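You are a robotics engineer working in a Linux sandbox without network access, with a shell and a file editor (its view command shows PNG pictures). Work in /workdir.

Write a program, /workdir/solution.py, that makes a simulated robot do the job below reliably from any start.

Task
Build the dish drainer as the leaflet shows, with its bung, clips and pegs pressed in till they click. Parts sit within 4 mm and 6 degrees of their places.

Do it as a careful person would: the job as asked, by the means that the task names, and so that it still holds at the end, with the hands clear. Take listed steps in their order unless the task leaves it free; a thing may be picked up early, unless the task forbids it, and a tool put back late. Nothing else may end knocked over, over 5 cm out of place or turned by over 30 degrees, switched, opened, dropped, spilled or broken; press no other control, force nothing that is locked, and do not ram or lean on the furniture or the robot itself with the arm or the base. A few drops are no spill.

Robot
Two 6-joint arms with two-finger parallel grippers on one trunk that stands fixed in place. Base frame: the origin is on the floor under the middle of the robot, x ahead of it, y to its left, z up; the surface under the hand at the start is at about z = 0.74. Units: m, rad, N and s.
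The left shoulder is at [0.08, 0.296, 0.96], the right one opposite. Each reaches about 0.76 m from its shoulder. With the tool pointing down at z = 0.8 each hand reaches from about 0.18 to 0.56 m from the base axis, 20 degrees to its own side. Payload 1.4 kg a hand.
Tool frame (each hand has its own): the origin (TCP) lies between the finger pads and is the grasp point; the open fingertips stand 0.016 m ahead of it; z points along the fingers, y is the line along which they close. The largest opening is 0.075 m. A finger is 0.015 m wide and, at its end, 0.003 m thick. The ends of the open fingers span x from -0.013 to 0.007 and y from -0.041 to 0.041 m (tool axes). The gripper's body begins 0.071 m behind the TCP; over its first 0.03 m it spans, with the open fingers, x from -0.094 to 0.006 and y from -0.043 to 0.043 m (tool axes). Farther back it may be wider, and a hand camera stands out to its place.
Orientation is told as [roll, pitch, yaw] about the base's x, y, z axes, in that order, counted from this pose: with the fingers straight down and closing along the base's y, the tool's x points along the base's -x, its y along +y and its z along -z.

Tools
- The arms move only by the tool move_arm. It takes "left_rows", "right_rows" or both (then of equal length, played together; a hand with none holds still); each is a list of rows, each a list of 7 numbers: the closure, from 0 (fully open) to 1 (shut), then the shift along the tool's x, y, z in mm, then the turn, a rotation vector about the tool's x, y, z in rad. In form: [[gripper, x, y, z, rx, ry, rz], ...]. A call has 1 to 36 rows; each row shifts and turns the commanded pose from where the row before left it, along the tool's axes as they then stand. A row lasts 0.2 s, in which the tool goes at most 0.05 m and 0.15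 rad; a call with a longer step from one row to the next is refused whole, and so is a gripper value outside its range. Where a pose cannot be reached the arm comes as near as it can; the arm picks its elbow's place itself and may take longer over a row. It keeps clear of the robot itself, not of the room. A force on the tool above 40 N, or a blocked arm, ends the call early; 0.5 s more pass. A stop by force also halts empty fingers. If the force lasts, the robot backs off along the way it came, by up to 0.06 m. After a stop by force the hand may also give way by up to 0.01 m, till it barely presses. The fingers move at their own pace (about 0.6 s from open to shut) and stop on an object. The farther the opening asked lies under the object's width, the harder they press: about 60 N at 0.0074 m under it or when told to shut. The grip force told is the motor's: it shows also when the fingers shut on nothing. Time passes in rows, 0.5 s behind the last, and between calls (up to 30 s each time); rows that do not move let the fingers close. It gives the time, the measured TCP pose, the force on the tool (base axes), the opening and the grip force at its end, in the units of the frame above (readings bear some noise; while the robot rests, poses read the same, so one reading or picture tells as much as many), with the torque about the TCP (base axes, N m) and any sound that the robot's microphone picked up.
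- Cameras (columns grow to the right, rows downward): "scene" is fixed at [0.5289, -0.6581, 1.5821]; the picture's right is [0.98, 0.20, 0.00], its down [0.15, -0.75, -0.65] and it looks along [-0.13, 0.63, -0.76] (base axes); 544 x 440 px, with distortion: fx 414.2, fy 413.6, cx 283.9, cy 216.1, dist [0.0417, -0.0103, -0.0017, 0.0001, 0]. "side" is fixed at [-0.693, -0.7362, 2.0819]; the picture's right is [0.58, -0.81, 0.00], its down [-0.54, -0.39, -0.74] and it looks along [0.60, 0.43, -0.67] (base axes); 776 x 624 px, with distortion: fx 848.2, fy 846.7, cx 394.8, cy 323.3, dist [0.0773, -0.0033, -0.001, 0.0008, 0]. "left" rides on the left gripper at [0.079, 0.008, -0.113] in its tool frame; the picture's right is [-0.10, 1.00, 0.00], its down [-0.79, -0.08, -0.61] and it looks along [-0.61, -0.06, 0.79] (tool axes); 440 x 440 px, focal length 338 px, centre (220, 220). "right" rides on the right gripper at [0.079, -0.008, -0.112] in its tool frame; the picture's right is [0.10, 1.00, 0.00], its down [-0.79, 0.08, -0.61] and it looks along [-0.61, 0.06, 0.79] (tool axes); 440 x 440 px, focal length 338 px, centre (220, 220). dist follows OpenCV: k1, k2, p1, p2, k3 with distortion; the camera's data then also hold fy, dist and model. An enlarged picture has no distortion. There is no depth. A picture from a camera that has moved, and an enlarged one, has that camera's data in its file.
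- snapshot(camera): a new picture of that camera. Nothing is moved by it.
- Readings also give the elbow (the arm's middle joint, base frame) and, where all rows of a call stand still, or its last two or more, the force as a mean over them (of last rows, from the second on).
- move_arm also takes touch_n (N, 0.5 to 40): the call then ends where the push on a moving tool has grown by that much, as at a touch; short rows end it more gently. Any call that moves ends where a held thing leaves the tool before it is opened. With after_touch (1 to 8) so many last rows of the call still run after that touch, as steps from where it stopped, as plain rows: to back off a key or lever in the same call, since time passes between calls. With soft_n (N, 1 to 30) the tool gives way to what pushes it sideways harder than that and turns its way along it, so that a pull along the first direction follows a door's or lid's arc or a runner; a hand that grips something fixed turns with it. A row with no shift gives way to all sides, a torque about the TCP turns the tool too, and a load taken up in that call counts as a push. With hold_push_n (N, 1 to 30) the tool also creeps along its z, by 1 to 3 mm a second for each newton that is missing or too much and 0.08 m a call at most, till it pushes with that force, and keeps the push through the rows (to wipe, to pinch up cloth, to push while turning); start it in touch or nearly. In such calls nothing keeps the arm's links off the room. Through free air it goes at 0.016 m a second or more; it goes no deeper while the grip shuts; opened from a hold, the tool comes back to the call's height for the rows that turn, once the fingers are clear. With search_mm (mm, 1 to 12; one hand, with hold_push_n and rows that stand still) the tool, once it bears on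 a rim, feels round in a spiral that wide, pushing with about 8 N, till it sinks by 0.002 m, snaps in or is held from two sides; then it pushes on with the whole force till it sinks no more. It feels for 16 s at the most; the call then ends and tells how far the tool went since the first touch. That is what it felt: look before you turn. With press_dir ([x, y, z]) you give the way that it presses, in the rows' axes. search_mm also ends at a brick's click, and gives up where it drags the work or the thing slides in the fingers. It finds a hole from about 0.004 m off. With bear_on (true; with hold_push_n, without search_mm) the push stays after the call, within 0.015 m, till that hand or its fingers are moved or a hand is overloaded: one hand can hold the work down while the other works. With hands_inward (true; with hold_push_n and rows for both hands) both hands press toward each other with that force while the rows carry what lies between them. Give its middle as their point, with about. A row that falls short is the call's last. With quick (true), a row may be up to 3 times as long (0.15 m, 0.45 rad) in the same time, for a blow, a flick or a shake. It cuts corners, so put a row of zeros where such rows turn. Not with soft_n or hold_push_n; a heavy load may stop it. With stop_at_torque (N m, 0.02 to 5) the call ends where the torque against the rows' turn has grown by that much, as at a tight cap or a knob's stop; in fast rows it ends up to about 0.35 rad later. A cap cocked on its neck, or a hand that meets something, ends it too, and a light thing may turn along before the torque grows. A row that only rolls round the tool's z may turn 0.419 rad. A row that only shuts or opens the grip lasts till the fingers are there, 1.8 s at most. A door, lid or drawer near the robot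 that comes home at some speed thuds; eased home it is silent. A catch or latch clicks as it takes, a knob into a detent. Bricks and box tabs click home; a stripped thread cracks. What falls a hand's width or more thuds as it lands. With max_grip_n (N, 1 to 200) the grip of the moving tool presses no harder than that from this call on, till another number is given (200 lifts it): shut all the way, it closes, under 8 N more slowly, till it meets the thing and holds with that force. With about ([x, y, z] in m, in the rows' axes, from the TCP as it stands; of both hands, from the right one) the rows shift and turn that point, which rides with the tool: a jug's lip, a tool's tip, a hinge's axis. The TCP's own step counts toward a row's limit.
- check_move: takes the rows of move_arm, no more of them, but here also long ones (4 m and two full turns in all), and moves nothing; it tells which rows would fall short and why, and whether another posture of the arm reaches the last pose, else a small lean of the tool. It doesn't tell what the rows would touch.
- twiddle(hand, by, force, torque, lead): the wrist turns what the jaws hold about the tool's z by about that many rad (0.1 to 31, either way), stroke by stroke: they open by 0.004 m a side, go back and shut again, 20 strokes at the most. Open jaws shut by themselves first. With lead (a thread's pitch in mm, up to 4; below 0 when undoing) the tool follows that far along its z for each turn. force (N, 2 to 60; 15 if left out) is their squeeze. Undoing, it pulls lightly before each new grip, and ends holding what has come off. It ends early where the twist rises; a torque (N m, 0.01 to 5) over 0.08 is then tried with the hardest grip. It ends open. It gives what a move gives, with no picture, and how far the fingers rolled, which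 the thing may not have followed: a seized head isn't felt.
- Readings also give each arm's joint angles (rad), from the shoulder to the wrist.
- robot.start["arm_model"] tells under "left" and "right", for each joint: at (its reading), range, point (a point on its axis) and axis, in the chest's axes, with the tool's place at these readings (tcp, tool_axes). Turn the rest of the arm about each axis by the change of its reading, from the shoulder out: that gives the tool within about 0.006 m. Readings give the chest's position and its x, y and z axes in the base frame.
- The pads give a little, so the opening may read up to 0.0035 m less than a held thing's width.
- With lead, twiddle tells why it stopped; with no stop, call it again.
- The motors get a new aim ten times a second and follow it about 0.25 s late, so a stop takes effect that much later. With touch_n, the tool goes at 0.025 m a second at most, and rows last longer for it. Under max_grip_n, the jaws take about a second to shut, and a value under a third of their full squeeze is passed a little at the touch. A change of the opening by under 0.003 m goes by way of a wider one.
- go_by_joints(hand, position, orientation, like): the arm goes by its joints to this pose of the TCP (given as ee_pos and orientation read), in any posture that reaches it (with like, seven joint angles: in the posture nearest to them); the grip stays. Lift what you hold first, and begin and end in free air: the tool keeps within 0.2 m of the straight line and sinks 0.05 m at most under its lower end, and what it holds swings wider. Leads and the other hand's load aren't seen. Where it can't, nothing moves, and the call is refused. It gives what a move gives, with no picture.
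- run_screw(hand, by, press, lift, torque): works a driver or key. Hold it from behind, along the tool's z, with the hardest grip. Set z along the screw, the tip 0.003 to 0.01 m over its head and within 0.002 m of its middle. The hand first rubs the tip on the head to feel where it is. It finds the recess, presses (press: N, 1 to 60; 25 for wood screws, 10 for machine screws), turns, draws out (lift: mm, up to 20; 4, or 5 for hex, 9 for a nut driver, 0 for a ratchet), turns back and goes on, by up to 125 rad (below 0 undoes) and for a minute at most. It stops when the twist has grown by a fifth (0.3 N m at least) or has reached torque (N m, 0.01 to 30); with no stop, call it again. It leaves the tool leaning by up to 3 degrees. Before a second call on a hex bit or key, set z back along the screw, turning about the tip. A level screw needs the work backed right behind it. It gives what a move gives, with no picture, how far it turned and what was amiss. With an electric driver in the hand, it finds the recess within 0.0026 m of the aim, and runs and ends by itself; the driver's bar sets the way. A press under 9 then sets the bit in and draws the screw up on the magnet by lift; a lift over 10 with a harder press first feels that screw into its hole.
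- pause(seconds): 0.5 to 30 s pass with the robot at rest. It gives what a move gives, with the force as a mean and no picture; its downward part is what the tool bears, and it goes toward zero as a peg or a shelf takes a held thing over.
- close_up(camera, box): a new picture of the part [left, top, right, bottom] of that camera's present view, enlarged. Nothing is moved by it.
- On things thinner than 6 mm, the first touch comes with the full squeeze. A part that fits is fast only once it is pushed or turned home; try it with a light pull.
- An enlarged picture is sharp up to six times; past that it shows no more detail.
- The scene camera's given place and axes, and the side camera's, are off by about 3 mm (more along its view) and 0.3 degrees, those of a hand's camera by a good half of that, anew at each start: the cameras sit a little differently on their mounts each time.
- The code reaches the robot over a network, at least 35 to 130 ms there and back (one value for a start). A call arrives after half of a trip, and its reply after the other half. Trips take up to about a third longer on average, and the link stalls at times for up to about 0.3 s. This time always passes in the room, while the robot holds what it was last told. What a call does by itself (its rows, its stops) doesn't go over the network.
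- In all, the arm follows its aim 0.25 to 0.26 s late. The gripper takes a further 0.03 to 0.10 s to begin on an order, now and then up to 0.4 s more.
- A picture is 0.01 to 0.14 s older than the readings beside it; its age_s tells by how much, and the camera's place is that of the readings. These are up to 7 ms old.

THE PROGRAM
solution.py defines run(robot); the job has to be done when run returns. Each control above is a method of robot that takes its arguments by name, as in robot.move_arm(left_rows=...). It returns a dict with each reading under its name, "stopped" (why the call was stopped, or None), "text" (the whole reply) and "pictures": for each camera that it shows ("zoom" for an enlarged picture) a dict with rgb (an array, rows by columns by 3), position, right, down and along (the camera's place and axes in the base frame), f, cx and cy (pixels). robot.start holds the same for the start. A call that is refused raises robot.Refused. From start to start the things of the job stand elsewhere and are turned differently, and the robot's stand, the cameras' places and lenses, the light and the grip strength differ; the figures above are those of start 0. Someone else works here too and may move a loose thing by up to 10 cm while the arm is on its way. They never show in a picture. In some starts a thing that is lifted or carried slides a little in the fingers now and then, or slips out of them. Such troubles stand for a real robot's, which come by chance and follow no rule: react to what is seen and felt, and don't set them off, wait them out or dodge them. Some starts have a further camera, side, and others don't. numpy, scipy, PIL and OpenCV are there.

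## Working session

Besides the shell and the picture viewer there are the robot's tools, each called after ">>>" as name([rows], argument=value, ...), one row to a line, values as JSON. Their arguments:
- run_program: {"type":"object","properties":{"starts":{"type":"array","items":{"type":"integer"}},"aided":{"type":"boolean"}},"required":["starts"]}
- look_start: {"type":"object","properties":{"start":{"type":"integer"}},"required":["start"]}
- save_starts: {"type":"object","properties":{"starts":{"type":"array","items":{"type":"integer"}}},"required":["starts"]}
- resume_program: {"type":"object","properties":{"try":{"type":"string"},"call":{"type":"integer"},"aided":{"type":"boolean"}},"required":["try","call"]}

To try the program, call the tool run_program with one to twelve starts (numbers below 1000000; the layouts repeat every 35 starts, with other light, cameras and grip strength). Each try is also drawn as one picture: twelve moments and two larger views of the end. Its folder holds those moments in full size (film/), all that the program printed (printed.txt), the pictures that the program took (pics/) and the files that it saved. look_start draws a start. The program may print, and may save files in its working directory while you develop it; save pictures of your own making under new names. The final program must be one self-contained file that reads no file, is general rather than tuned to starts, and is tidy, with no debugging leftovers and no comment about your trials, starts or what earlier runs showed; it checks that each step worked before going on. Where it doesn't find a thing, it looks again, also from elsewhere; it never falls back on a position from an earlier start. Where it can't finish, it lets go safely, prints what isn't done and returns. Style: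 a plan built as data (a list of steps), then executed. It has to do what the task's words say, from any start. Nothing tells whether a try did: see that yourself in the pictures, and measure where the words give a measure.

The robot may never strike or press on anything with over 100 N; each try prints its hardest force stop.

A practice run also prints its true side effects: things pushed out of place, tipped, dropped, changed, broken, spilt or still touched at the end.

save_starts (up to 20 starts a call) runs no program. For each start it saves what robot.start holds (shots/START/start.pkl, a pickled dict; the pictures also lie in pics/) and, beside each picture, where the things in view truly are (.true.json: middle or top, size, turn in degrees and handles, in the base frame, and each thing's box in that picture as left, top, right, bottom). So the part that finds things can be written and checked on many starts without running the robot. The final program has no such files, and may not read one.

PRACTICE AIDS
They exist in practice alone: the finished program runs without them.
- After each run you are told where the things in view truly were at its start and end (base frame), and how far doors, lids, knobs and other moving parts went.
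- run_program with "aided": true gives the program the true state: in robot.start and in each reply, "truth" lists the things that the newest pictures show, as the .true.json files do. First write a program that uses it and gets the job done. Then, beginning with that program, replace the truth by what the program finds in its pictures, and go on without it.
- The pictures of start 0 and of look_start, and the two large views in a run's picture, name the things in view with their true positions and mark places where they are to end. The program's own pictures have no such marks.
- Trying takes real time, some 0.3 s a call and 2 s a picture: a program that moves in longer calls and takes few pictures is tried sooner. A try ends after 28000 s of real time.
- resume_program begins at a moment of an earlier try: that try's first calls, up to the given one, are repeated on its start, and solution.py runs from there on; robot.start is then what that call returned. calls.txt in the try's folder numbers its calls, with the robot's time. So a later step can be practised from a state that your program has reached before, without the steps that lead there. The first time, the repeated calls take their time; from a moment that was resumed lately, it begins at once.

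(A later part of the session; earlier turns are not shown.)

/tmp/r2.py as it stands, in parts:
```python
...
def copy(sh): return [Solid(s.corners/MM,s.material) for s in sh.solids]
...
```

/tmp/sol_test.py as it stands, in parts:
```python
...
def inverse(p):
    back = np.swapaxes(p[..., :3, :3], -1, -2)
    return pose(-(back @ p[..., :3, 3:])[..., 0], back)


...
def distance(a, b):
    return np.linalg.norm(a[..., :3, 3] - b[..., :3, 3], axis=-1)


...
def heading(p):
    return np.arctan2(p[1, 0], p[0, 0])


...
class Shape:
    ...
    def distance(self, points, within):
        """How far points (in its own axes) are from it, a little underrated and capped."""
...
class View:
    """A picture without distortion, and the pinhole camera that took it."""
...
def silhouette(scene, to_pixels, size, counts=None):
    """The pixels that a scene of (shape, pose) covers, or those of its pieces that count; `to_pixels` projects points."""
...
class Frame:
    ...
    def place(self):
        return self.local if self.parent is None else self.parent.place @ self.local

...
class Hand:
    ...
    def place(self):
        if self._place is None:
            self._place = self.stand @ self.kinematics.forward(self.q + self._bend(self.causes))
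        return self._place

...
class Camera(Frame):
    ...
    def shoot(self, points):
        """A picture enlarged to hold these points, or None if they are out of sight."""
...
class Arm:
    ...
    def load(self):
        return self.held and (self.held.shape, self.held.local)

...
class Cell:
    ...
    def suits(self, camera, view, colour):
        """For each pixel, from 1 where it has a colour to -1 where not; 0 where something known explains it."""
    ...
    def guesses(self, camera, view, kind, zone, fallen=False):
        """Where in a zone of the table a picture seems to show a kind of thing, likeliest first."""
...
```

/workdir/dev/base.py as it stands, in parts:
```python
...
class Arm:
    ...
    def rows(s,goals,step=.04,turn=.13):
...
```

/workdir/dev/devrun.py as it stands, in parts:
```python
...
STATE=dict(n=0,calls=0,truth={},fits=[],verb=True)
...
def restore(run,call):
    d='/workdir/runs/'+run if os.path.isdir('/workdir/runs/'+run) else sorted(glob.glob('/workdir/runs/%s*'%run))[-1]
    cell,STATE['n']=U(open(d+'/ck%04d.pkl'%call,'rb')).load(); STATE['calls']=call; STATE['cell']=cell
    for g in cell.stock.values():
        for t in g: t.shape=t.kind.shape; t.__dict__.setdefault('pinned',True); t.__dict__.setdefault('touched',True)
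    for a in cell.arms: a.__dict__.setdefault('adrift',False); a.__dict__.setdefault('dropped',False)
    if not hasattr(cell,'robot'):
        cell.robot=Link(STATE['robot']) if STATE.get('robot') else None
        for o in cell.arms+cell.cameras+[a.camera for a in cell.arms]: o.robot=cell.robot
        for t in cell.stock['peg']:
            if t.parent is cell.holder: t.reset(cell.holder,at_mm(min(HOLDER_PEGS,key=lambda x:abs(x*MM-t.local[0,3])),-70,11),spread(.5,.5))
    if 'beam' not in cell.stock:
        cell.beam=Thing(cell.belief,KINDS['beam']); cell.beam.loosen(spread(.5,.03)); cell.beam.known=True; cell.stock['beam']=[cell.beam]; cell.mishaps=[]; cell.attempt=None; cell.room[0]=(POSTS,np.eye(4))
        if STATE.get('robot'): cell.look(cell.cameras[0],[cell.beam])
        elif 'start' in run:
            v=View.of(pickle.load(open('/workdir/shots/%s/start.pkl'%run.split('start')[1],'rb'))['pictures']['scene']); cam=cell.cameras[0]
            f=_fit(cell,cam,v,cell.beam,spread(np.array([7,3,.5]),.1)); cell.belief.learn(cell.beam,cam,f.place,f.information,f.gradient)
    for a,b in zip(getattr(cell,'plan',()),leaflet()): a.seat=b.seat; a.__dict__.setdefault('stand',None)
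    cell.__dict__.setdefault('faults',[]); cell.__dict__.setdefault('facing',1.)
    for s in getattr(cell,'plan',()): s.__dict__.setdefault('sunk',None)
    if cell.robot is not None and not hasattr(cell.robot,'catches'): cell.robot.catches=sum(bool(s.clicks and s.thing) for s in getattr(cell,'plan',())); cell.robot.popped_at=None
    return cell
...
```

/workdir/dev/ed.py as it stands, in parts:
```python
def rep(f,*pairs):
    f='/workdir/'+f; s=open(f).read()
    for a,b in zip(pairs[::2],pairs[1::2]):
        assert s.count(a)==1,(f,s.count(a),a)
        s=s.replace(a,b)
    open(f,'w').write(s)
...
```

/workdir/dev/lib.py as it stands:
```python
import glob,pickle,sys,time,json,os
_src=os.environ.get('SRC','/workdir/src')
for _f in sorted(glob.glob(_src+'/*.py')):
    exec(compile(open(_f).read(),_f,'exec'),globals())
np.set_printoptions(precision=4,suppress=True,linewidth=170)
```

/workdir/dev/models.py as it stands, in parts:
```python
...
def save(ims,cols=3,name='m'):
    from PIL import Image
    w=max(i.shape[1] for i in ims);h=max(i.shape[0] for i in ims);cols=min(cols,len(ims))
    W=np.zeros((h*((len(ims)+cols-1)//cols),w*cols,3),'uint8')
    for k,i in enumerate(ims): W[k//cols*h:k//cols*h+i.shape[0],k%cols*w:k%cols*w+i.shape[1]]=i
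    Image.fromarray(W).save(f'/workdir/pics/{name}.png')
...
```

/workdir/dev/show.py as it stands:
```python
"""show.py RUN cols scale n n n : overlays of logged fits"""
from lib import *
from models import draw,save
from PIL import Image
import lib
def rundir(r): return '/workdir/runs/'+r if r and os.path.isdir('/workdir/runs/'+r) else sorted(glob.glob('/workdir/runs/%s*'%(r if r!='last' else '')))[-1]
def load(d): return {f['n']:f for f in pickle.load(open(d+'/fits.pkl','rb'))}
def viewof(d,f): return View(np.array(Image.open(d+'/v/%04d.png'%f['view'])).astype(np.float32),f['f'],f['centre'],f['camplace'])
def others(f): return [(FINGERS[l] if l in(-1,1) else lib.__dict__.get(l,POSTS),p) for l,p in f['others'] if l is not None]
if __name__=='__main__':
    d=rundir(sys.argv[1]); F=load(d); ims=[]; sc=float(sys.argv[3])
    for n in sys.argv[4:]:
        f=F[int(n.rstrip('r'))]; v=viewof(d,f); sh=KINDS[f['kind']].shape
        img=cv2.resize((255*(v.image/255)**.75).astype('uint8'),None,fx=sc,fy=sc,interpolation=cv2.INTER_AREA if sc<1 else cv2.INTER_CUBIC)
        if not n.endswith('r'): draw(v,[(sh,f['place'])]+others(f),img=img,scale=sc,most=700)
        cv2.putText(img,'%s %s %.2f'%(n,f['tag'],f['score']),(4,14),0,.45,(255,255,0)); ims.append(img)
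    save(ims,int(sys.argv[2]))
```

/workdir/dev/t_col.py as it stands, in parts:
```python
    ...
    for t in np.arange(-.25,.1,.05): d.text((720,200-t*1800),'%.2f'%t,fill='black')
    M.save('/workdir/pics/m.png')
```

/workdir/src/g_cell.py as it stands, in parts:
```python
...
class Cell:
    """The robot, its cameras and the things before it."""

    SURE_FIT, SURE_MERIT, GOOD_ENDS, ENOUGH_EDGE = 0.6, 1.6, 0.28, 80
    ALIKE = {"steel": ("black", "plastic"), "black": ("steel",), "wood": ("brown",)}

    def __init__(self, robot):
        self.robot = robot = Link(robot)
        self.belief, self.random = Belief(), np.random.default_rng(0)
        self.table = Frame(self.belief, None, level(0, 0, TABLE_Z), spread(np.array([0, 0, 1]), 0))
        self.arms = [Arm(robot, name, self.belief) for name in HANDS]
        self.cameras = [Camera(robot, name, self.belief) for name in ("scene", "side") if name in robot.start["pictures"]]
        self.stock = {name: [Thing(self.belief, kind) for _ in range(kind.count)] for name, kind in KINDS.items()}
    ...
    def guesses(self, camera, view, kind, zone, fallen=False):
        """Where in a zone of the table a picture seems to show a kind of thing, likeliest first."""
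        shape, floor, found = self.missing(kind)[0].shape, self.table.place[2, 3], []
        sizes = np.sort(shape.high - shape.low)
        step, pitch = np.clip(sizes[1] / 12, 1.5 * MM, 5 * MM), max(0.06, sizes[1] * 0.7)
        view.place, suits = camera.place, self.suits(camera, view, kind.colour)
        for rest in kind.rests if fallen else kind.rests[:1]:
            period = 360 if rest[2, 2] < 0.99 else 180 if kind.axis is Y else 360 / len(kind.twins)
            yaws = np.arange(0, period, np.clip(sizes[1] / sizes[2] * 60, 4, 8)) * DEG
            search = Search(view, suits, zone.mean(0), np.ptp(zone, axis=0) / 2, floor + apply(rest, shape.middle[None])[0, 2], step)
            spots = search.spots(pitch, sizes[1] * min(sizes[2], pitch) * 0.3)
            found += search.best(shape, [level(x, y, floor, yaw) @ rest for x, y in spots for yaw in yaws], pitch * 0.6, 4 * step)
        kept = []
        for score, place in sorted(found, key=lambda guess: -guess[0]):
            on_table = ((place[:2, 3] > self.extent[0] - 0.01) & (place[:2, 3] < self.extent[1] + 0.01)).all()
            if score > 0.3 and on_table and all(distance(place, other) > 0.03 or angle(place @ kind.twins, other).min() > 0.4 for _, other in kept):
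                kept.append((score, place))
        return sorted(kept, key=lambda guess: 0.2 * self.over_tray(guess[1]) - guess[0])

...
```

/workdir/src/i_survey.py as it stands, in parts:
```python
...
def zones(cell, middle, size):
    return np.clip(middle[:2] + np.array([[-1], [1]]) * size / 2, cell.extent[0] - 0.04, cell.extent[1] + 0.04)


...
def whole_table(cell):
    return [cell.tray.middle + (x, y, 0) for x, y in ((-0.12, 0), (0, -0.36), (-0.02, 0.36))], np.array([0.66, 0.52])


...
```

```bash
cd /workdir; ls runs/047_start87/pics | head -60 | tr '\n' ' '; sed -n 40,60p runs/047_start87/log.txt; sed -n 40,60p runs/047_start87/calls.txt | cut -c1-160
```

```text
000_left.json 000_left.png 000_right.json 000_right.png 000_scene.json 000_scene.png 000_side.json 000_side.png 004_zoom.json 004_zoom.png 005_scene.json 005_scene.png 006_zoom.json 006_zoom.png 007_zoom.json 007_zoom.png 008_zoom.json 008_zoom.png 010_zoom.json 010_zoom.png 011_zoom.json 011_zoom.png 012_zoom.json 012_zoom.png 013_zoom.json 013_zoom.png 014_zoom.json 014_zoom.png 015_zoom.json 015_zoom.png 018_left.json 018_left.png 019_left.json 019_left.png 023_left.json 023_left.png 025_left.json 025_left.png 028_left.json 028_left.png 029_zoom.json 029_zoom.png 033_zoom.json 033_zoom.png 037_right.json 037_right.png 038_right.json 038_right.png 042_right.json 042_right.png 044_zoom.json 044_zoom.png 047_zoom.json 047_zoom.png 048_zoom.json 048_zoom.png 052_zoom.json 052_zoom.png 054_zoom.json 054_zoom.png [13]   fit 26 side rod5 0.13 224 sur 2.2 e0.00 [-1.3  5.3  0. ] [ 1.2 -0.  -0.5]
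[13]   fit 27 side rod5 0.06 155 sur 0.7 e0.30 [-0.5  0.  -0.2] [ 0.2  0.  -0.1]
[15]   fit 28 left tray0 0.80 500 sur 0.8 e0.73 [-1.4  1.4 -0.9] [-0.3 -0.4 -1.4]
[15] facing 0.47
[19]   fit 29 left tray0 0.74 500 sur 0.9 e0.71 [-0.5  1.1  0.5] [ 0.   0.2 -0.1]
[19] facing 0.63
[21]   fit 30 left tray0 0.77 500 sur 1.3 e0.42 [ 0.9  2.6 -1.3] [-0.  -0.1  0.3]
[23]   fit 31 left cradle0 0.69 500 sur 2.0 e0.59 [-0.1  4.5 -2.6] [0.5 0.2 0.1]
[27]   fit 32 left tray0 0.75 500 sur 1.1 e0.38 [-2.8 -0.7 -0.2] [-0.   0.2 -0.3]
[30]   fit 33 right tray0 0.77 500 sur 4.6 e0.79 [ 6.2 -5.7 -3.6] [-0.6  0.  -3.3]
[34]   fit 34 right tray0 0.77 500 sur 1.5 e0.70 [0.7 4.6 2.7] [ 0.5 -0.5  0.6]
[36]   fit 35 right tray0 0.74 500 sur 0.8 e0.72 [ 0.9 -0.4 -0. ] [ 0.1  0.1 -0.2]
[38]   fit 36 right holder0 0.64 500 sur 2.3 e0.35 [ 1.  -1.5 -1.5] [-0.1  0.4  0.5]
[42]   fit 37 right tray0 0.78 500 sur 1.7 e0.72 [-0.4  2.1  1.4] [ 0.  -0.1  0.1]
[44]   fit 38 scene cradle0 0.63 500 sur 0.7 e0.40 [-0.   0.  -0.1] [-0.  0.  0.]
[44]   fit 39 scene rod5 0.10 340 sur 0.6 e0.00 [-0.5 -1.5 -0.1] [ 0.1 -0.   0. ]
[44]   fit 40 scene rod5 0.12 331 sur 1.1 e0.01 [-0.8  0.6 -0.2] [-0.1  0.  -0.2]
[46]   fit 41 scene pot0 0.00 0 sur 0.0 e0.00 [0. 0. 0.] [0. 0. 0.]
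[46]      trial pot0 merit 0.00 [ 140. -278.  782.] up [0. 0. 1.] h 7
[46]      confirm pot0 False merit 0.00
[47]   fit 42 scene pot0 0.45 123 sur 3.7 e0.28 [ -9.5 -23.   -4. ] [-7.5 -0.9  3.1]
40 64.5 s move_arm
41 68.9 s move_arm
42 68.9 s close_up
43 73.5 s move_arm
44 73.5 s close_up
45 73.7 s close_up
46 74.2 s close_up
47 74.3 s close_up
48 74.5 s close_up
49 74.6 s close_up
50 74.8 s close_up
51 75.1 s close_up
52 75.5 s close_up
53 76.3 s close_up
54 77.9 s close_up
55 78.2 s close_up
56 78.3 s close_up
57 78.4 s close_up
58 79.2 s close_up
59 79.5 s close_up
60 81.3 s close_up
```

```bash
cd /workdir; cat > dev/t_pot.py <<'EOF'
"""t_pot.py RUN call part fallen picnames: guesses on saved pictures over whole zones"""
from devrun import *
import json
STATE['log']=sys.stdout
cell=restore(sys.argv[1],int(sys.argv[2])); kind=KINDS[sys.argv[3]]; d='/workdir/runs/'+sys.argv[1]+'/pics/'
for t in cell.stock[kind.name]: t.known=False
spots,size=whole_table(cell); rows=[]
print(cell.extent, cell.beam.place[:3,3])
for n in sys.argv[5:]:
    n,z=n.split(':'); zone=zones(cell,spots[int(z)],size)
    f=glob.glob(d+n+'*.png')[0]; j=json.load(open(f[:-4]+'.json')); j['rgb']=np.array(Image.open(f).convert('RGB')); v=View.of(j)
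    cam=min(cell.cameras,key=lambda c:distance(c.place,v.place))
    if not np.allclose(v.place[:3,:3],cam.lens.place[:3,:3],atol=1e-3): print('turned view')
    v=cam.shoot.__func__ and v; v.place=cam.place
    gs=cell.guesses(cam,v,kind,zone,bool(int(sys.argv[4]))); s=cell.suits(cam,v,kind.colour); im=v.image.astype('uint8').copy()
    for i,(sc,p) in enumerate(gs[:8]):
        m=silhouette([(kind.shape,inverse(cam.place)@p)],v.project,v.size)
        if i<4: cv2.drawContours(im,cv2.findContours(m,0,1)[0],-1,[(255,0,0),(0,0,255),(255,255,0),(0,255,255)][i],1)
        print(n,'%.2f'%sc,(p[:3,3]*1e3).round(),p[2,:3].round(1),'yaw %.0f'%(heading(p)/DEG))
    print(len(gs))
    rows.append(np.vstack([cv2.resize(x,(544,440)) for x in (im,np.repeat(((s+1)*127).astype('uint8')[...,None],3,2))]))
Image.fromarray(np.hstack(rows)).save('/workdir/pics/m.png')
EOF
cd dev; python t_pot.py 047_start87 145 pot 0 044:0 054:1; ls ../runs/047_start87/pics | sed -n 60,100p | tr '\n' ' '; grep -n "def shoot" -A28 ../src/*.py
```

```text
[[ 0.125 -0.68 ]
 [ 0.84   0.53 ]] [0. 0. 0.]
turned view
044 0.64 [190. 213. 740.] [0. 0. 1.] yaw 0
044 0.60 [195. 223. 740.] [0. 0. 1.] yaw 24
044 0.59 [195. 223. 740.] [0. 0. 1.] yaw 152
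044 0.56 [195. 213. 740.] [0. 0. 1.] yaw 128
044 0.56 [195. 188. 740.] [0. 0. 1.] yaw 48
044 0.55 [190. 163. 740.] [0. 0. 1.] yaw 176
044 0.52 [190. 163. 740.] [0. 0. 1.] yaw 24
044 0.49 [ 240. -207.  740.] [0. 0. 1.] yaw 120
70
0
054_zoom.png 055_zoom.json 055_zoom.png 056_zoom.json 056_zoom.png 058_zoom.json 058_zoom.png 059_zoom.json 059_zoom.png 060_zoom.json 060_zoom.png 061_zoom.json 061_zoom.png 062_zoom.json 062_zoom.png 063_zoom.json 063_zoom.png 064_zoom.json 064_zoom.png 065_zoom.json 065_zoom.png 066_zoom.json 066_zoom.png 067_zoom.json 067_zoom.png 068_zoom.json 068_zoom.png 069_zoom.json 069_zoom.png 071_zoom.json 071_zoom.png 072_zoom.json 072_zoom.png 073_zoom.json 073_zoom.png 074_zoom.json 074_zoom.png 075_zoom.json 075_zoom.png 076_zoom.json 076_zoom.png ../src/f_arm.py:35:    def shoot(self, points):
../src/f_arm.py-36-        """A picture enlarged to hold these points, or None if they are out of sight."""
../src/f_arm.py-37-        lens, own = self.lens, apply(inverse(self.place), points)
../src/f_arm.py-38-        own = own[own[:, 2] > 0.02]
../src/f_arm.py-39-        if not len(own):
../src/f_arm.py-40-            return None
../src/f_arm.py-41-        spots = lens.project(own)
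../src/f_arm.py-42-        low, high = np.maximum(spots.min(0) - 6, 0), np.minimum(spots.max(0) + 6, lens.size)
../src/f_arm.py-43-        if (high - low).min() < 8:
../src/f_arm.py-44-            return None
../src/f_arm.py-45-        share = min(1, max(*((high - low) / lens.size), 1 / 6, lens.f / np.median(own[:, 2]) / self.FINEST))
../src/f_arm.py-46-        if share > 0.9:
../src/f_arm.py-47-            picture = self.robot("snapshot", camera=self.name)["pictures"][self.name]
../src/f_arm.py-48-        else:
../src/f_arm.py-49-            corner = np.clip((low + high - share * lens.size) / 2, 0, (1 - share) * lens.size)
../src/f_arm.py-50-            part = np.r_[corner, corner + share * lens.size].astype(int).tolist()
../src/f_arm.py-51-            picture = self.robot("close_up", camera=self.name, box=part)["pictures"]["zoom"]
../src/f_arm.py-52-        view = View.of(picture)
../src/f_arm.py-53-        view.place = self.place
../src/f_arm.py-54-        return view
../src/f_arm.py-55-
../src/f_arm.py-56-
../src/f_arm.py-57-class Arm:
../src/f_arm.py-58-    """Moves one arm. Postures are motor angles; the aim runs ahead of them by the joints' friction."""
../src/f_arm.py-59-
../src/f_arm.py-60-    OPEN = 0.075
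../src/f_arm.py-61-    TRAIL = np.array([0.25, 0.45, 0.3, 0.3, 0.17, 0.27]) * DEG
../src/f_arm.py-62-    RUN_UP = 1.0 * DEG
../src/f_arm.py-63-    GIVE = 1 / np.array([80, 80, 80, 10, 10, 10])  # rad per N m
```

```bash
cd /workdir; python - <<'EOF'
import json,glob
for f in sorted(glob.glob('runs/047_start87/pics/*.json'))[:110]:
    j=json.load(open(f)); print(f.split('/')[-1][:-5],round(j['f']),round(j['position'][0],2),end=' | ')
EOF
python dev/show.py runs/047_start87 2 1 41 2>&1 | tail -2; cat runs/047_start87/printed.txt | tail -5
```

```text
000_left 338 0.24 | 000_right 338 0.29 | 000_scene 562 0.11 | 000_side 848 -1.16 | 004_zoom 662 0.11 | 005_scene 562 0.11 | 006_zoom 1561 0.11 | 007_zoom 896 0.11 | 008_zoom 1008 0.11 | 010_zoom 1868 0.11 | 011_zoom 1601 0.11 | 012_zoom 1012 0.11 | 013_zoom 1952 0.11 | 014_zoom 4512 -1.16 | 015_zoom 5109 -1.16 | 018_left 338 0.29 | 019_left 338 0.29 | 023_left 338 0.19 | 025_left 338 0.43 | 028_left 338 0.35 | 029_zoom 495 0.35 | 033_zoom 377 0.31 | 037_right 338 0.21 | 038_right 338 0.21 | 042_right 338 0.3 | 044_zoom 441 0.24 | 047_zoom 395 0.13 | 048_zoom 499 0.13 | 052_zoom 391 0.45 | 054_zoom 1952 0.11 | 055_zoom 807 0.11 | 056_zoom 2088 0.11 | 058_zoom 3171 0.11 | 059_zoom 3030 0.11 | 060_zoom 3269 0.11 | 061_zoom 3182 0.11 | 062_zoom 3354 0.11 | 063_zoom 3363 0.11 | 064_zoom 3396 0.11 | 065_zoom 758 0.11 | 066_zoom 2071 0.11 | 067_zoom 2327 0.11 | 068_zoom 2269 0.11 | 069_zoom 2047 0.11 | 071_zoom 2572 0.11 | 072_zoom 2705 0.11 | 073_zoom 919 0.11 | 074_zoom 3227 0.11 | 075_zoom 3182 0.11 | 076_zoom 3305 0.11 | 077_zoom 3067 0.11 | 078_zoom 3362 0.11 | 079_zoom 3369 0.11 | 081_zoom 3362 0.11 | 082_zoom 3373 0.11 | 083_zoom 3192 0.11 | 084_zoom 3040 0.11 | 085_zoom 3297 0.11 | 086_zoom 2834 0.11 | 088_zoom 2840 0.11 |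 089_zoom 5109 -1.16 | 090_zoom 2878 -1.16 | 091_zoom 5109 -1.16 | 092_zoom 5067 -1.16 | 093_zoom 5106 -1.16 | 094_zoom 5070 -1.16 | 095_zoom 2390 -1.16 | 096_zoom 5109 -1.16 | 097_zoom 5070 -1.16 | 098_zoom 5112 -1.16 | 099_zoom 5121 -1.16 | 1000_zoom 3067 0.11 | 1001_zoom 3382 0.11 | 1002_zoom 3378 0.11 | 1003_zoom 3067 0.11 | 1004_zoom 3145 0.11 | 1005_zoom 3378 0.11 | 1006_zoom 5073 -1.16 | 1007_zoom 1621 0.11 | 1008_zoom 5067 -1.16 | 1009_zoom 1154 0.11 | 1010_zoom 5073 -1.16 | 1011_zoom 1964 0.11 | 1012_zoom 5067 -1.16 | 1013_zoom 3378 0.11 | 1014_zoom 5073 -1.16 | 1015_zoom 1621 0.11 | 1016_zoom 5067 -1.16 | 1017_zoom 1159 0.11 | 1018_zoom 5073 -1.16 | 1019_zoom 1964 0.11 | 101_zoom 5070 -1.16 | 1020_zoom 5067 -1.16 | 1021_zoom 3378 0.11 | 1022_zoom 5073 -1.16 | 1023_zoom 1621 0.11 | 1024_zoom 5067 -1.16 | 1025_zoom 1159 0.11 | 1026_zoom 5073 -1.16 | 1027_zoom 1964 0.11 | 1028_zoom 5109 -1.16 | 1029_zoom 3378 0.11 | 102_zoom 5073 -1.16 | 1030_zoom 5112 -1.16 | 1031_zoom 1621 0.11 | 1032_zoom 5067 -1.16 | 1033_zoom 1159 0.11 | 1034_zoom 5073 -1.16 | 1035_zoom 1964 0.11 | 1036_zoom 5109 -1.16 |                                                                                              ~~~~~~~~~~~~~~~~~~~~~~~~~~~~~~~~~~~~~~~~~~~~~~~~~~~~~~~~~~~~~~~^^^^
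IndexError: list index out of range
```

View /workdir/runs/047_start87/pics/005_scene.png

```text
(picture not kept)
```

```bash
cd /workdir/dev; python t_pot.py 047_start87 145 pot 0 055:0 065:1 073:2
```

```text
[[ 0.125 -0.68 ]
 [ 0.84   0.53 ]] [0. 0. 0.]
055 0.50 [ 145. -257.  740.] [0. 0. 1.] yaw 88
055 0.48 [ 140. -312.  740.] [0. 0. 1.] yaw 96
055 0.46 [ 145. -217.  740.] [0. 0. 1.] yaw 88
055 0.45 [135.  83. 740.] [0. 0. 1.] yaw 96
055 0.45 [140. 223. 740.] [0. 0. 1.] yaw 104
055 0.45 [145. 223. 740.] [0. 0. 1.] yaw 72
055 0.45 [135. 188. 740.] [0. 0. 1.] yaw 96
055 0.44 [ 145. -157.  740.] [0. 0. 1.] yaw 88
38
065 0.55 [ 140. -287.  740.] [0. 0. 1.] yaw 88
065 0.52 [ 230. -402.  740.] [0. 0. 1.] yaw 176
065 0.52 [ 115. -317.  740.] [0. 0. 1.] yaw 0
065 0.52 [ 130. -302.  740.] [0. 0. 1.] yaw 64
065 0.51 [ 145. -157.  740.] [0. 0. 1.] yaw 88
065 0.49 [ 115. -322.  740.] [0. 0. 1.] yaw 24
065 0.48 [ 145. -192.  740.] [0. 0. 1.] yaw 88
065 0.47 [ 230. -412.  740.] [0. 0. 1.] yaw 136
21
073 0.49 [155. 238. 740.] [0. 0. 1.] yaw 88
073 0.49 [145. 178. 740.] [0. 0. 1.] yaw 72
073 0.49 [160. 273. 740.] [0. 0. 1.] yaw 88
073 0.45 [160. 333. 740.] [0. 0. 1.] yaw 88
073 0.44 [135. 118. 740.] [0. 0. 1.] yaw 96
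073 0.41 [155. 363. 740.] [0. 0. 1.] yaw 88
073 0.37 [140. 103. 740.] [0. 0. 1.] yaw 72
073 0.36 [150. 128. 740.] [0. 0. 1.] yaw 120
16
```

View /workdir/pics/m.png

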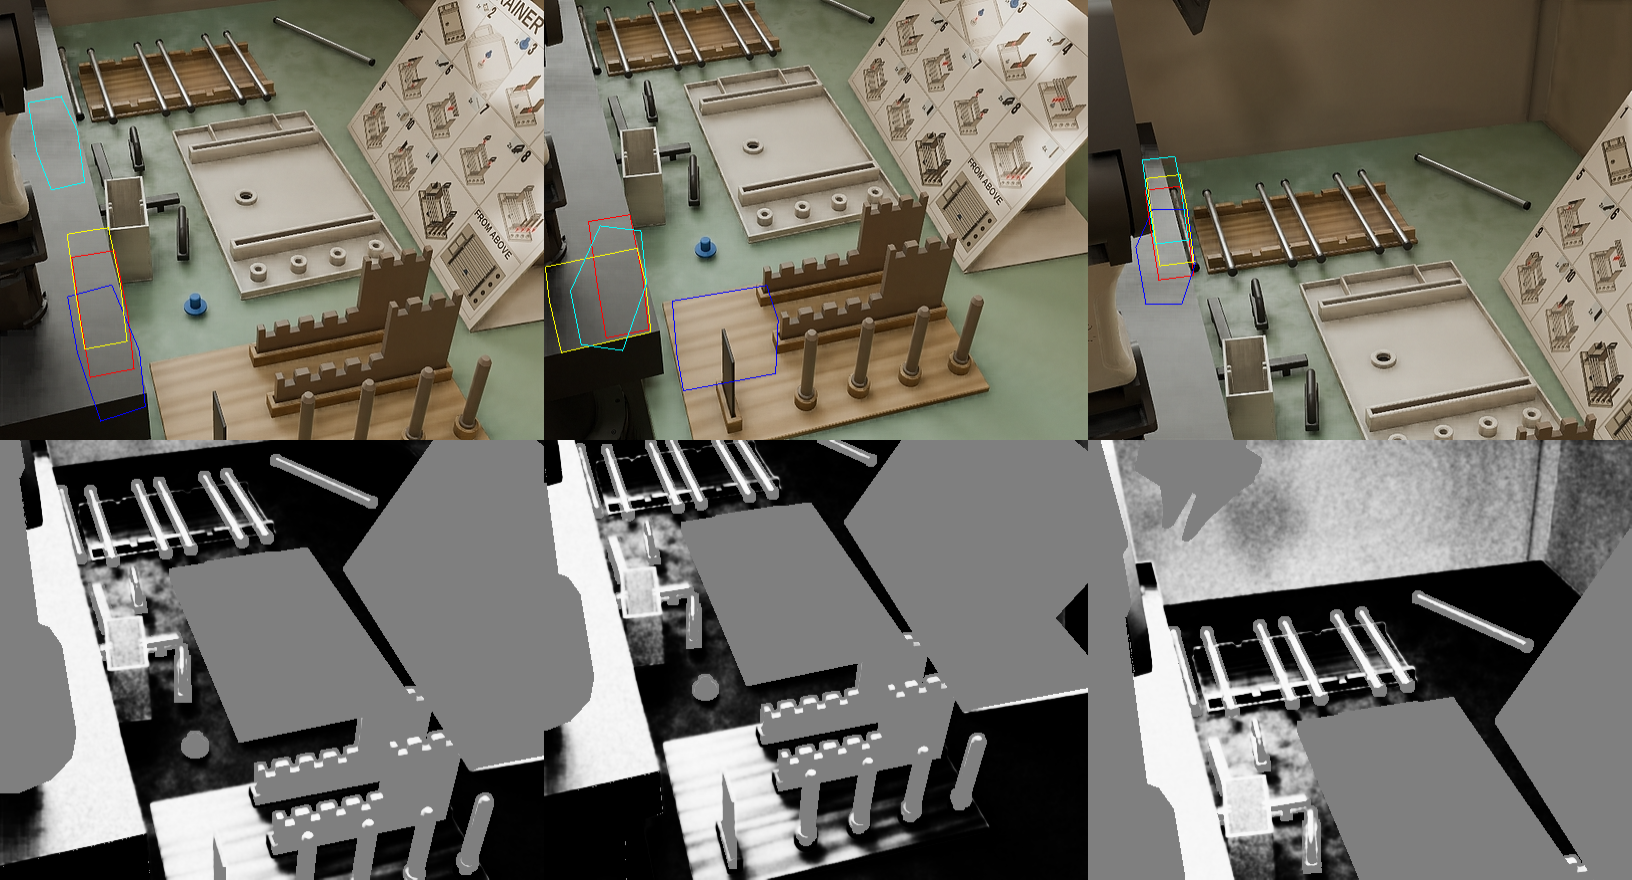

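```bash
cd /workdir/dev; cat ed.py | head -20; python - <<'EOF'
from ed import *
rep('g_cell.py','''"wood": ("brown",)}''','''"wood": ("brown",), "plastic": ("wood", "black")}''')
rep('g_cell.py','if score > 0.3 and on_table','if score > 0.1 and on_table')
EOF
python t_pot.py 047_start87 145 pot 0 055:0 065:1 073:2; python - <<'EOF'
import json,glob
for f in sorted(glob.glob('/workdir/runs/047_start87/pics/*.json'),key=lambda f:int(f.split('/')[-1].split('_')[0]))[75:175]:
    j=json.load(open(f)); print(f.split('/')[-1][:-5],round(j['f']),round(j['position'][0],2),end=' | ')
EOF
```

```text
def rep(f,*pairs):
    f='/workdir/'+f; s=open(f).read()
    for a,b in zip(pairs[::2],pairs[1::2]):
        assert s.count(a)==1,(f,s.count(a),a)
        s=s.replace(a,b)
    open(f,'w').write(s)
def between(f,a,b,new):
    f='/workdir/'+f; s=open(f).read(); i=s.index(a); j=s.index(b,i+1) if b else len(s)
    open(f,'w').write(s[:i]+new+s[j:])
[[ 0.125 -0.68 ]
 [ 0.84   0.53 ]] [0. 0. 0.]
055 0.50 [ 145. -257.  740.] [0. 0. 1.] yaw 88
055 0.48 [ 140. -312.  740.] [0. 0. 1.] yaw 96
055 0.46 [ 145. -217.  740.] [0. 0. 1.] yaw 88
055 0.45 [135.  83. 740.] [0. 0. 1.] yaw 96
055 0.45 [140. 223. 740.] [0. 0. 1.] yaw 104
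055 0.45 [145. 223. 740.] [0. 0. 1.] yaw 72
055 0.45 [135. 188. 740.] [0. 0. 1.] yaw 96
055 0.44 [ 145. -157.  740.] [0. 0. 1.] yaw 88
38
065 0.55 [ 140. -287.  740.] [0. 0. 1.] yaw 88
065 0.52 [ 230. -402.  740.] [0. 0. 1.] yaw 176
065 0.52 [ 115. -317.  740.] [0. 0. 1.] yaw 0
065 0.52 [ 130. -302.  740.] [0. 0. 1.] yaw 64
065 0.51 [ 145. -157.  740.] [0. 0. 1.] yaw 88
065 0.49 [ 115. -322.  740.] [0. 0. 1.] yaw 24
065 0.48 [ 145. -192.  740.] [0. 0. 1.] yaw 88
065 0.47 [ 230. -412.  740.] [0. 0. 1.] yaw 136
21
073 0.49 [155. 238. 740.] [0. 0. 1.] yaw 88
073 0.49 [145. 178. 740.] [0. 0. 1.] yaw 72
073 0.49 [160. 273. 740.] [0. 0. 1.] yaw 88
073 0.45 [160. 333. 740.] [0. 0. 1.] yaw 88
073 0.44 [135. 118. 740.] [0. 0. 1.] yaw 96
073 0.41 [155. 363. 740.] [0. 0. 1.] yaw 88
073 0.37 [140. 103. 740.] [0. 0. 1.] yaw 72
073 0.36 [150. 128. 740.] [0. 0. 1.] yaw 120
16
105_zoom 5109 -1.16 | 106_zoom 5076 -1.16 | 107_zoom 2854 -1.16 | 109_zoom 5073 -1.16 | 110_zoom 5112 -1.16 | 111_zoom 5073 -1.16 | 112_zoom 5112 -1.16 | 114_zoom 472 0.19 | 115_left 338 0.19 | 116_zoom 1598 0.19 | 121_right 338 0.22 | 122_zoom 794 0.22 | 123_zoom 849 0.22 | 124_zoom 803 0.22 | 125_zoom 799 0.22 | 126_zoom 1955 0.22 | 127_zoom 1834 0.22 | 129_zoom 1728 0.22 | 130_zoom 997 0.22 | 131_zoom 1101 0.22 | 132_zoom 1011 0.22 | 133_zoom 1532 0.22 | 134_zoom 611 0.22 | 138_left 338 0.21 | 139_left 338 0.21 | 140_zoom 1032 0.21 | 141_zoom 1039 0.21 | 144_zoom 432 0.19 | 145_left 338 0.19 | 146_zoom 529 0.19 | 150_right 338 0.24 | 153_left 338 0.34 | 156_left 338 0.21 | 159_right 338 0.21 | 160_zoom 794 0.21 | 161_zoom 747 0.21 | 163_zoom 825 0.21 | 164_zoom 830 0.21 | 166_right 338 0.29 | 170_left 338 0.18 | 175_zoom 657 0.18 | 178_zoom 534 0.17 | 182_zoom 532 0.18 | 186_zoom 521 0.41 | 187_zoom 3354 0.11 |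 189_zoom 523 0.4 | 196_zoom 611 0.4 | 197_zoom 3354 0.11 | 204_zoom 527 0.3 | 207_zoom 432 0.3 | 210_zoom 427 0.3 | 213_right 338 0.32 | 214_zoom 2022 0.11 | 216_right 338 0.32 | 217_zoom 2037 0.11 | 219_right 338 0.32 | 220_zoom 2037 0.11 | 222_right 338 0.32 | 223_zoom 2037 0.11 | 225_right 338 0.32 | 226_zoom 2039 0.11 | 232_right 338 0.32 | 233_zoom 2054 0.11 | 236_right 338 0.32 | 237_zoom 2054 0.11 | 241_zoom 576 0.32 | 244_zoom 454 0.31 | 247_zoom 448 0.31 | 249_right 338 0.34 | 250_zoom 1772 0.11 | 253_right 338 0.34 | 254_zoom 1785 0.11 | 256_right 338 0.34 | 257_zoom 1772 0.11 | 259_right 338 0.34 | 260_zoom 1782 0.11 | 265_right 338 0.34 | 266_zoom 1803 0.11 | 269_right 338 0.34 | 270_zoom 1803 0.11 | 275_zoom 552 0.35 | 279_zoom 463 0.35 | 282_zoom 461 0.35 | 284_left 338 0.41 | 285_zoom 1868 0.11 | 287_left 338 0.41 | 288_zoom 1964 0.11 | 293_left 338 0.41 | 294_zoom 2086 0.11 | 297_left 338 0.41 | 298_zoom 2068 0.11 | 301_zoom 476 0.44 | 305_zoom 403 0.43 | 308_zoom 403 0.43 | 311_left 338 0.37 | 312_zoom 1846 0.11 | 314_left 338 0.37 | 315_zoom 1951 0.11 | 320_left 338 0.37 | 321_zoom 2050 0.11 | Traceback (most recent call last):
  File "<stdin>", line 2, in <module>
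  File "/workdir/dev/ed.py", line 2, in rep
    f='/workdir/'+f; s=open(f).read()
                       ~~~~^^^
FileNotFoundError: [Errno 2] No such file or directory: '/workdir/g_cell.py'
```

```bash
cd /workdir/dev; python - <<'EOF'
from ed import *
rep('src/g_cell.py','''"wood": ("brown",)}''','''"wood": ("brown",), "plastic": ("wood", "black")}''')
rep('src/g_cell.py','if score > 0.3 and on_table','if score > 0.1 and on_table')
EOF
python t_pot.py 047_start87 145 pot 0 055:0 065:1 073:2 090:0 095:1
```

```text
[[ 0.125 -0.68 ]
 [ 0.84   0.53 ]] [0. 0. 0.]
055 0.20 [210. -47. 740.] [0. 0. 1.] yaw 80
055 0.17 [195. -32. 740.] [0. 0. 1.] yaw 104
055 0.13 [175. -92. 740.] [0. 0. 1.] yaw 0
055 0.13 [180. -97. 740.] [0. 0. 1.] yaw 48
055 0.13 [175. -72. 740.] [0. 0. 1.] yaw 152
055 0.12 [175. -77. 740.] [0. 0. 1.] yaw 24
055 0.12 [225. -37. 740.] [0. 0. 1.] yaw 56
055 0.12 [180. -62. 740.] [0. 0. 1.] yaw 128
10
0
073 0.23 [230. 523. 740.] [0. 0. 1.] yaw 136
073 0.23 [410. 523. 740.] [0. 0. 1.] yaw 144
073 0.22 [230. 523. 740.] [0. 0. 1.] yaw 160
073 0.22 [235. 523. 740.] [0. 0. 1.] yaw 24
073 0.22 [415. 523. 740.] [0. 0. 1.] yaw 24
073 0.21 [410. 523. 740.] [0. 0. 1.] yaw 176
073 0.21 [415. 523. 740.] [0. 0. 1.] yaw 120
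073 0.21 [220. 523. 740.] [0. 0. 1.] yaw 112
47
0
0
```

View /workdir/pics/m.png

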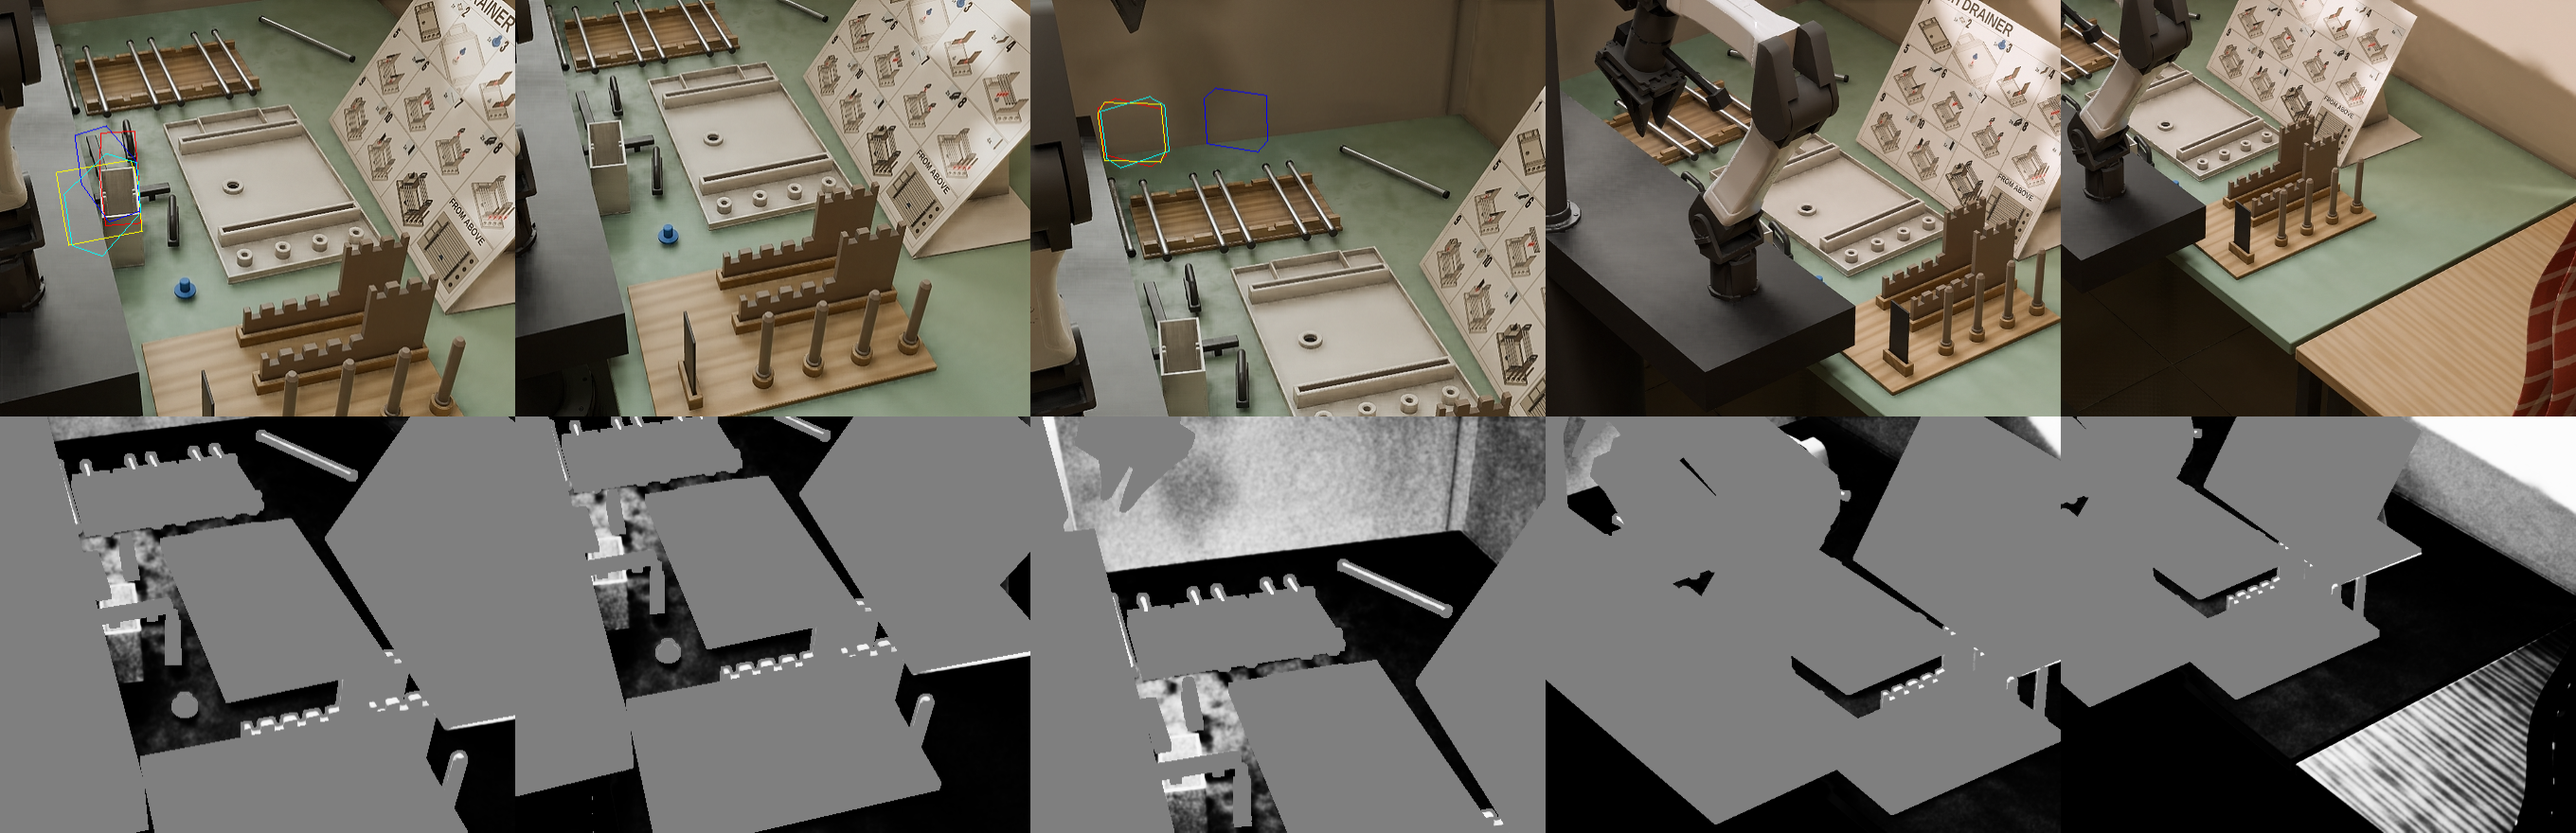

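```bash
cd /workdir; python - <<'EOF'
from PIL import Image
import glob,numpy as np
ns=['115_left','121_right','138_left','145_left','150_right','153_left','156_left','159_right','166_right','170_left']
ims=[np.array(Image.open('runs/047_start87/pics/%s.png'%n).convert('RGB').resize((360,360))) for n in ns]
Image.fromarray(np.vstack([np.hstack(ims[:5]),np.hstack(ims[5:])])).save('pics/m.png')
EOF
grep -n "sweep\|trial pot" runs/047_start87/log.txt | sed -n 20,140p | awk '{$1=$1};1' | cut -c1-90 | grep -v "up \[0. 0. 1.\] h 7xx" | head -90; grep -n "pot" runs/047_start87/printed.txt | head
```

```text
189:[93] trial pot0 merit 0.00 [170. 222. 782.] up [0. 0. 1.] h 7
192:[94] trial pot0 merit 0.00 [165. 237. 782.] up [0. 0. 1.] h 7
195:[95] trial pot0 merit 0.00 [170. 202. 782.] up [0. 0. 1.] h 7
198:[96] trial pot0 merit 0.00 [180. 262. 782.] up [0. 0. 1.] h 7
200:[96] sweep gain 41.4 of 221.6
207:[100] sweep gain 32.4 of 190.5
209:[104] trial pot0 merit 0.00 [ 210. -360. 782.] up [0. 0. 1.] h 7
212:[105] trial pot0 merit 0.00 [ 220. -360. 782.] up [0. 0. 1.] h 7
215:[106] trial pot0 merit 0.00 [ 235. -340. 782.] up [0. 0. 1.] h 7
218:[107] trial pot0 merit 0.00 [ 225. -360. 782.] up [0. 0. 1.] h 7
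245:[115] sweep gain 33.3 of 166.2
257:[121] sweep gain 20.0 of 141.2
265:[125] sweep gain 15.8 of 126.2
266:[128] sweep gain 17.7 of 114.4
267:[131] sweep gain 11.8 of 101.1
268:[133] sweep gain 10.3 of 92.2
270:[137] trial pot0 merit 0.00 [ 210. -375. 782.] up [0. 0. 1.] h 7
273:[138] trial pot0 merit 0.00 [ 120. -420. 782.] up [0. 0. 1.] h 7
276:[139] trial pot0 merit 0.00 [ 230. -390. 782.] up [0. 0. 1.] h 7
279:[140] trial pot0 merit 0.00 [ 235. -395. 782.] up [0. 0. 1.] h 7
281:[140] sweep gain 8.8 of 84.5
282:[142] sweep gain 7.2 of 77.9
1040:[606] sweep gain 28.7 of 46.5
1053:[610] sweep gain 0.0 of 25.0
1396:[847] trial pot0 merit 0.00 [140. 222. 788.] up [-1. 0. 0.] h 7
1398:[848] trial pot0 merit 0.00 [140. 222. 788.] up [-1. 0. 0.] h 7
1400:[849] trial pot0 merit 0.00 [140. 222. 782.] up [ 0. 0. -1.] h 7
1402:[850] trial pot0 merit 0.00 [140. 222. 782.] up [0. 0. 1.] h 7
1404:[851] trial pot0 merit 0.00 [135. 222. 788.] up [-1. 0. 0.] h 7
1406:[852] trial pot0 merit 0.00 [135. 222. 788.] up [-1. 0. 0.] h 7
1408:[853] trial pot0 merit 0.00 [130. 222. 782.] up [0. 0. 1.] h 7
1410:[854] trial pot0 merit 0.00 [135. 222. 782.] up [ 0. 0. -1.] h 7
1413:[855] trial pot0 merit 0.00 [140. 162. 788.] up [-1. 0. 0.] h 7
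1415:[856] trial pot0 merit 0.00 [140. 162. 788.] up [-1. 0. 0.] h 7
1417:[857] trial pot0 merit 0.00 [140. 162. 782.] up [ 0. 0. -1.] h 7
1419:[858] trial pot0 merit 0.00 [140. 162. 782.] up [0. 0. 1.] h 7
1421:[859] trial pot0 merit 0.00 [135. 162. 788.] up [-1. 0. 0.] h 7
1423:[860] trial pot0 merit 0.00 [130. 162. 782.] up [0. 0. 1.] h 7
1425:[861] trial pot0 merit 0.00 [130. 162. 788.] up [-1. 0. 0.] h 7
1427:[862] trial pot0 merit 0.00 [125. 162. 788.] up [-1. 0. 0.] h 7
1430:[863] trial pot0 merit 0.00 [135. 102. 788.] up [-1. 0. 0.] h 7
1432:[864] trial pot0 merit 0.00 [135. 82. 788.] up [-1. 0. 0.] h 7
1434:[865] trial pot0 merit 0.00 [135. 92. 782.] up [ 0. 0. -1.] h 7
1436:[866] trial pot0 merit 0.00 [140. 102. 782.] up [0. 0. 1.] h 7
1438:[867] trial pot0 merit 0.00 [135. 82. 788.] up [-1. 0. 0.] h 7
1440:[868] trial pot0 merit 0.00 [135. 87. 782.] up [0. 0. 1.] h 7
1442:[869] trial pot0 merit 0.00 [145. 122. 788.] up [-1. 0. 0.] h 7
1444:[870] trial pot0 merit 0.00 [135. 82. 782.] up [ 0. 0. -1.] h 7
1447:[871] trial pot0 merit 0.00 [ 145. -273. 782.] up [0. 0. 1.] h 7
1449:[872] trial pot0 merit 0.00 [ 145. -273. 782.] up [ 0. 0. -1.] h 7
1451:[873] trial pot0 merit 0.00 [ 140. -293. 788.] up [-1. 0. 0.] h 7
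1453:[874] trial pot0 merit 0.00 [ 140. -278. 788.] up [-1. 0. 0.] h 7
1455:[875] trial pot0 merit 0.00 [ 125. -278. 763.] up [0. 1. 0.] h 0
1457:[876] trial pot0 merit 0.00 [ 135. -278. 788.] up [-1. 0. 0.] h 7
1459:[877] trial pot0 merit 0.00 [ 130. -278. 782.] up [ 0. 0. -1.] h 7
1461:[878] trial pot0 merit 0.00 [ 130. -278. 782.] up [0. 0. 1.] h 7
1465:[880] trial pot0 merit 1.21 [ 230. -388. 763.] up [0. 1. 0.] h 7
1467:[881] trial pot0 merit 0.00 [ 225. -393. 763.] up [0. 1. 0.] h 7
1469:[882] trial pot0 merit 0.00 [ 225. -393. 763.] up [0. 1. 0.] h 7
1471:[883] trial pot0 merit 0.00 [ 230. -388. 763.] up [0. 1. 0.] h 7
1473:[884] trial pot0 merit 0.00 [ 225. -408. 788.] up [-1. 0. 0.] h 7
1475:[885] trial pot0 merit 0.00 [ 230. -398. 782.] up [ 0. 0. -1.] h 7
1477:[886] trial pot0 merit 0.00 [ 230. -398. 782.] up [0. 0. 1.] h 7
1479:[887] trial pot0 merit 0.00 [ 225. -408. 788.] up [-1. 0. 0.] h 7
1482:[888] trial pot0 merit 0.00 [ 225. -413. 788.] up [-1. 0. 0.] h 7
1484:[889] trial pot0 merit 0.00 [ 225. -413. 788.] up [-1. 0. 0.] h 7
1486:[890] trial pot0 merit 0.00 [ 225. -418. 788.] up [-1. 0. 0.] h 7
1488:[891] trial pot0 merit 0.00 [ 225. -418. 788.] up [-1. 0. 0.] h 7
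1490:[892] trial pot0 merit 0.00 [ 225. -418. 788.] up [-1. 0. 0.] h 7
1492:[893] trial pot0 merit 0.00 [ 225. -408. 788.] up [-1. 0. 0.] h 7
1494:[894] trial pot0 merit 0.00 [ 230. -413. 782.] up [ 0. 0. -1.] h 7
1496:[895] trial pot0 merit 0.00 [ 230. -413. 782.] up [0. 0. 1.] h 7
1499:[896] trial pot0 merit 0.00 [ 140. -293. 782.] up [ 0. 0. -1.] h 7
1501:[897] trial pot0 merit 0.00 [ 135. -298. 788.] up [-1. 0. 0.] h 7
1503:[898] trial pot0 merit 0.00 [ 140. -288. 782.] up [0. 0. 1.] h 7
1505:[899] trial pot0 merit 0.00 [ 140. -298. 788.] up [-1. 0. 0.] h 7
1507:[900] trial pot0 merit 0.00 [ 125. -288. 763.] up [0. 1. 0.] h 0
1509:[901] trial pot0 merit 0.00 [ 115. -293. 763.] up [0. 1. 0.] h 0
1511:[902] trial pot0 merit 0.00 [ 130. -303. 782.] up [0. 0. 1.] h 7
1513:[903] trial pot0 merit 0.00 [ 120. -298. 763.] up [0. 1. 0.] h 0
1516:[904] trial pot0 merit 0.00 [ 120. -318. 788.] up [-1. 0. 0.] h 7
1518:[905] trial pot0 merit 0.00 [ 115. -318. 782.] up [0. 0. 1.] h 7
1520:[906] trial pot0 merit 0.00 [ 115. -318. 782.] up [ 0. 0. -1.] h 7
1522:[907] trial pot0 merit 0.00 [ 125. -303. 782.] up [ 0. 0. -1.] h 7
1524:[908] trial pot0 merit 0.00 [ 125. -318. 788.] up [-1. 0. 0.] h 7
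1526:[909] trial pot0 merit 0.00 [ 115. -323. 788.] up [-1. 0. 0.] h 7
1528:[910] trial pot0 merit 0.00 [ 115. -318. 782.] up [0. 0. 1.] h 7
1530:[911] trial pot0 merit 0.00 [ 115. -318. 782.] up [ 0. 0. -1.] h 7
1533:[913] trial pot0 merit 0.00 [140. 137. 782.] up [ 0. 0. -1.] h 7
1535:[914] trial pot0 merit 0.00 [135. 132. 782.] up [0. 0. 1.] h 7
```

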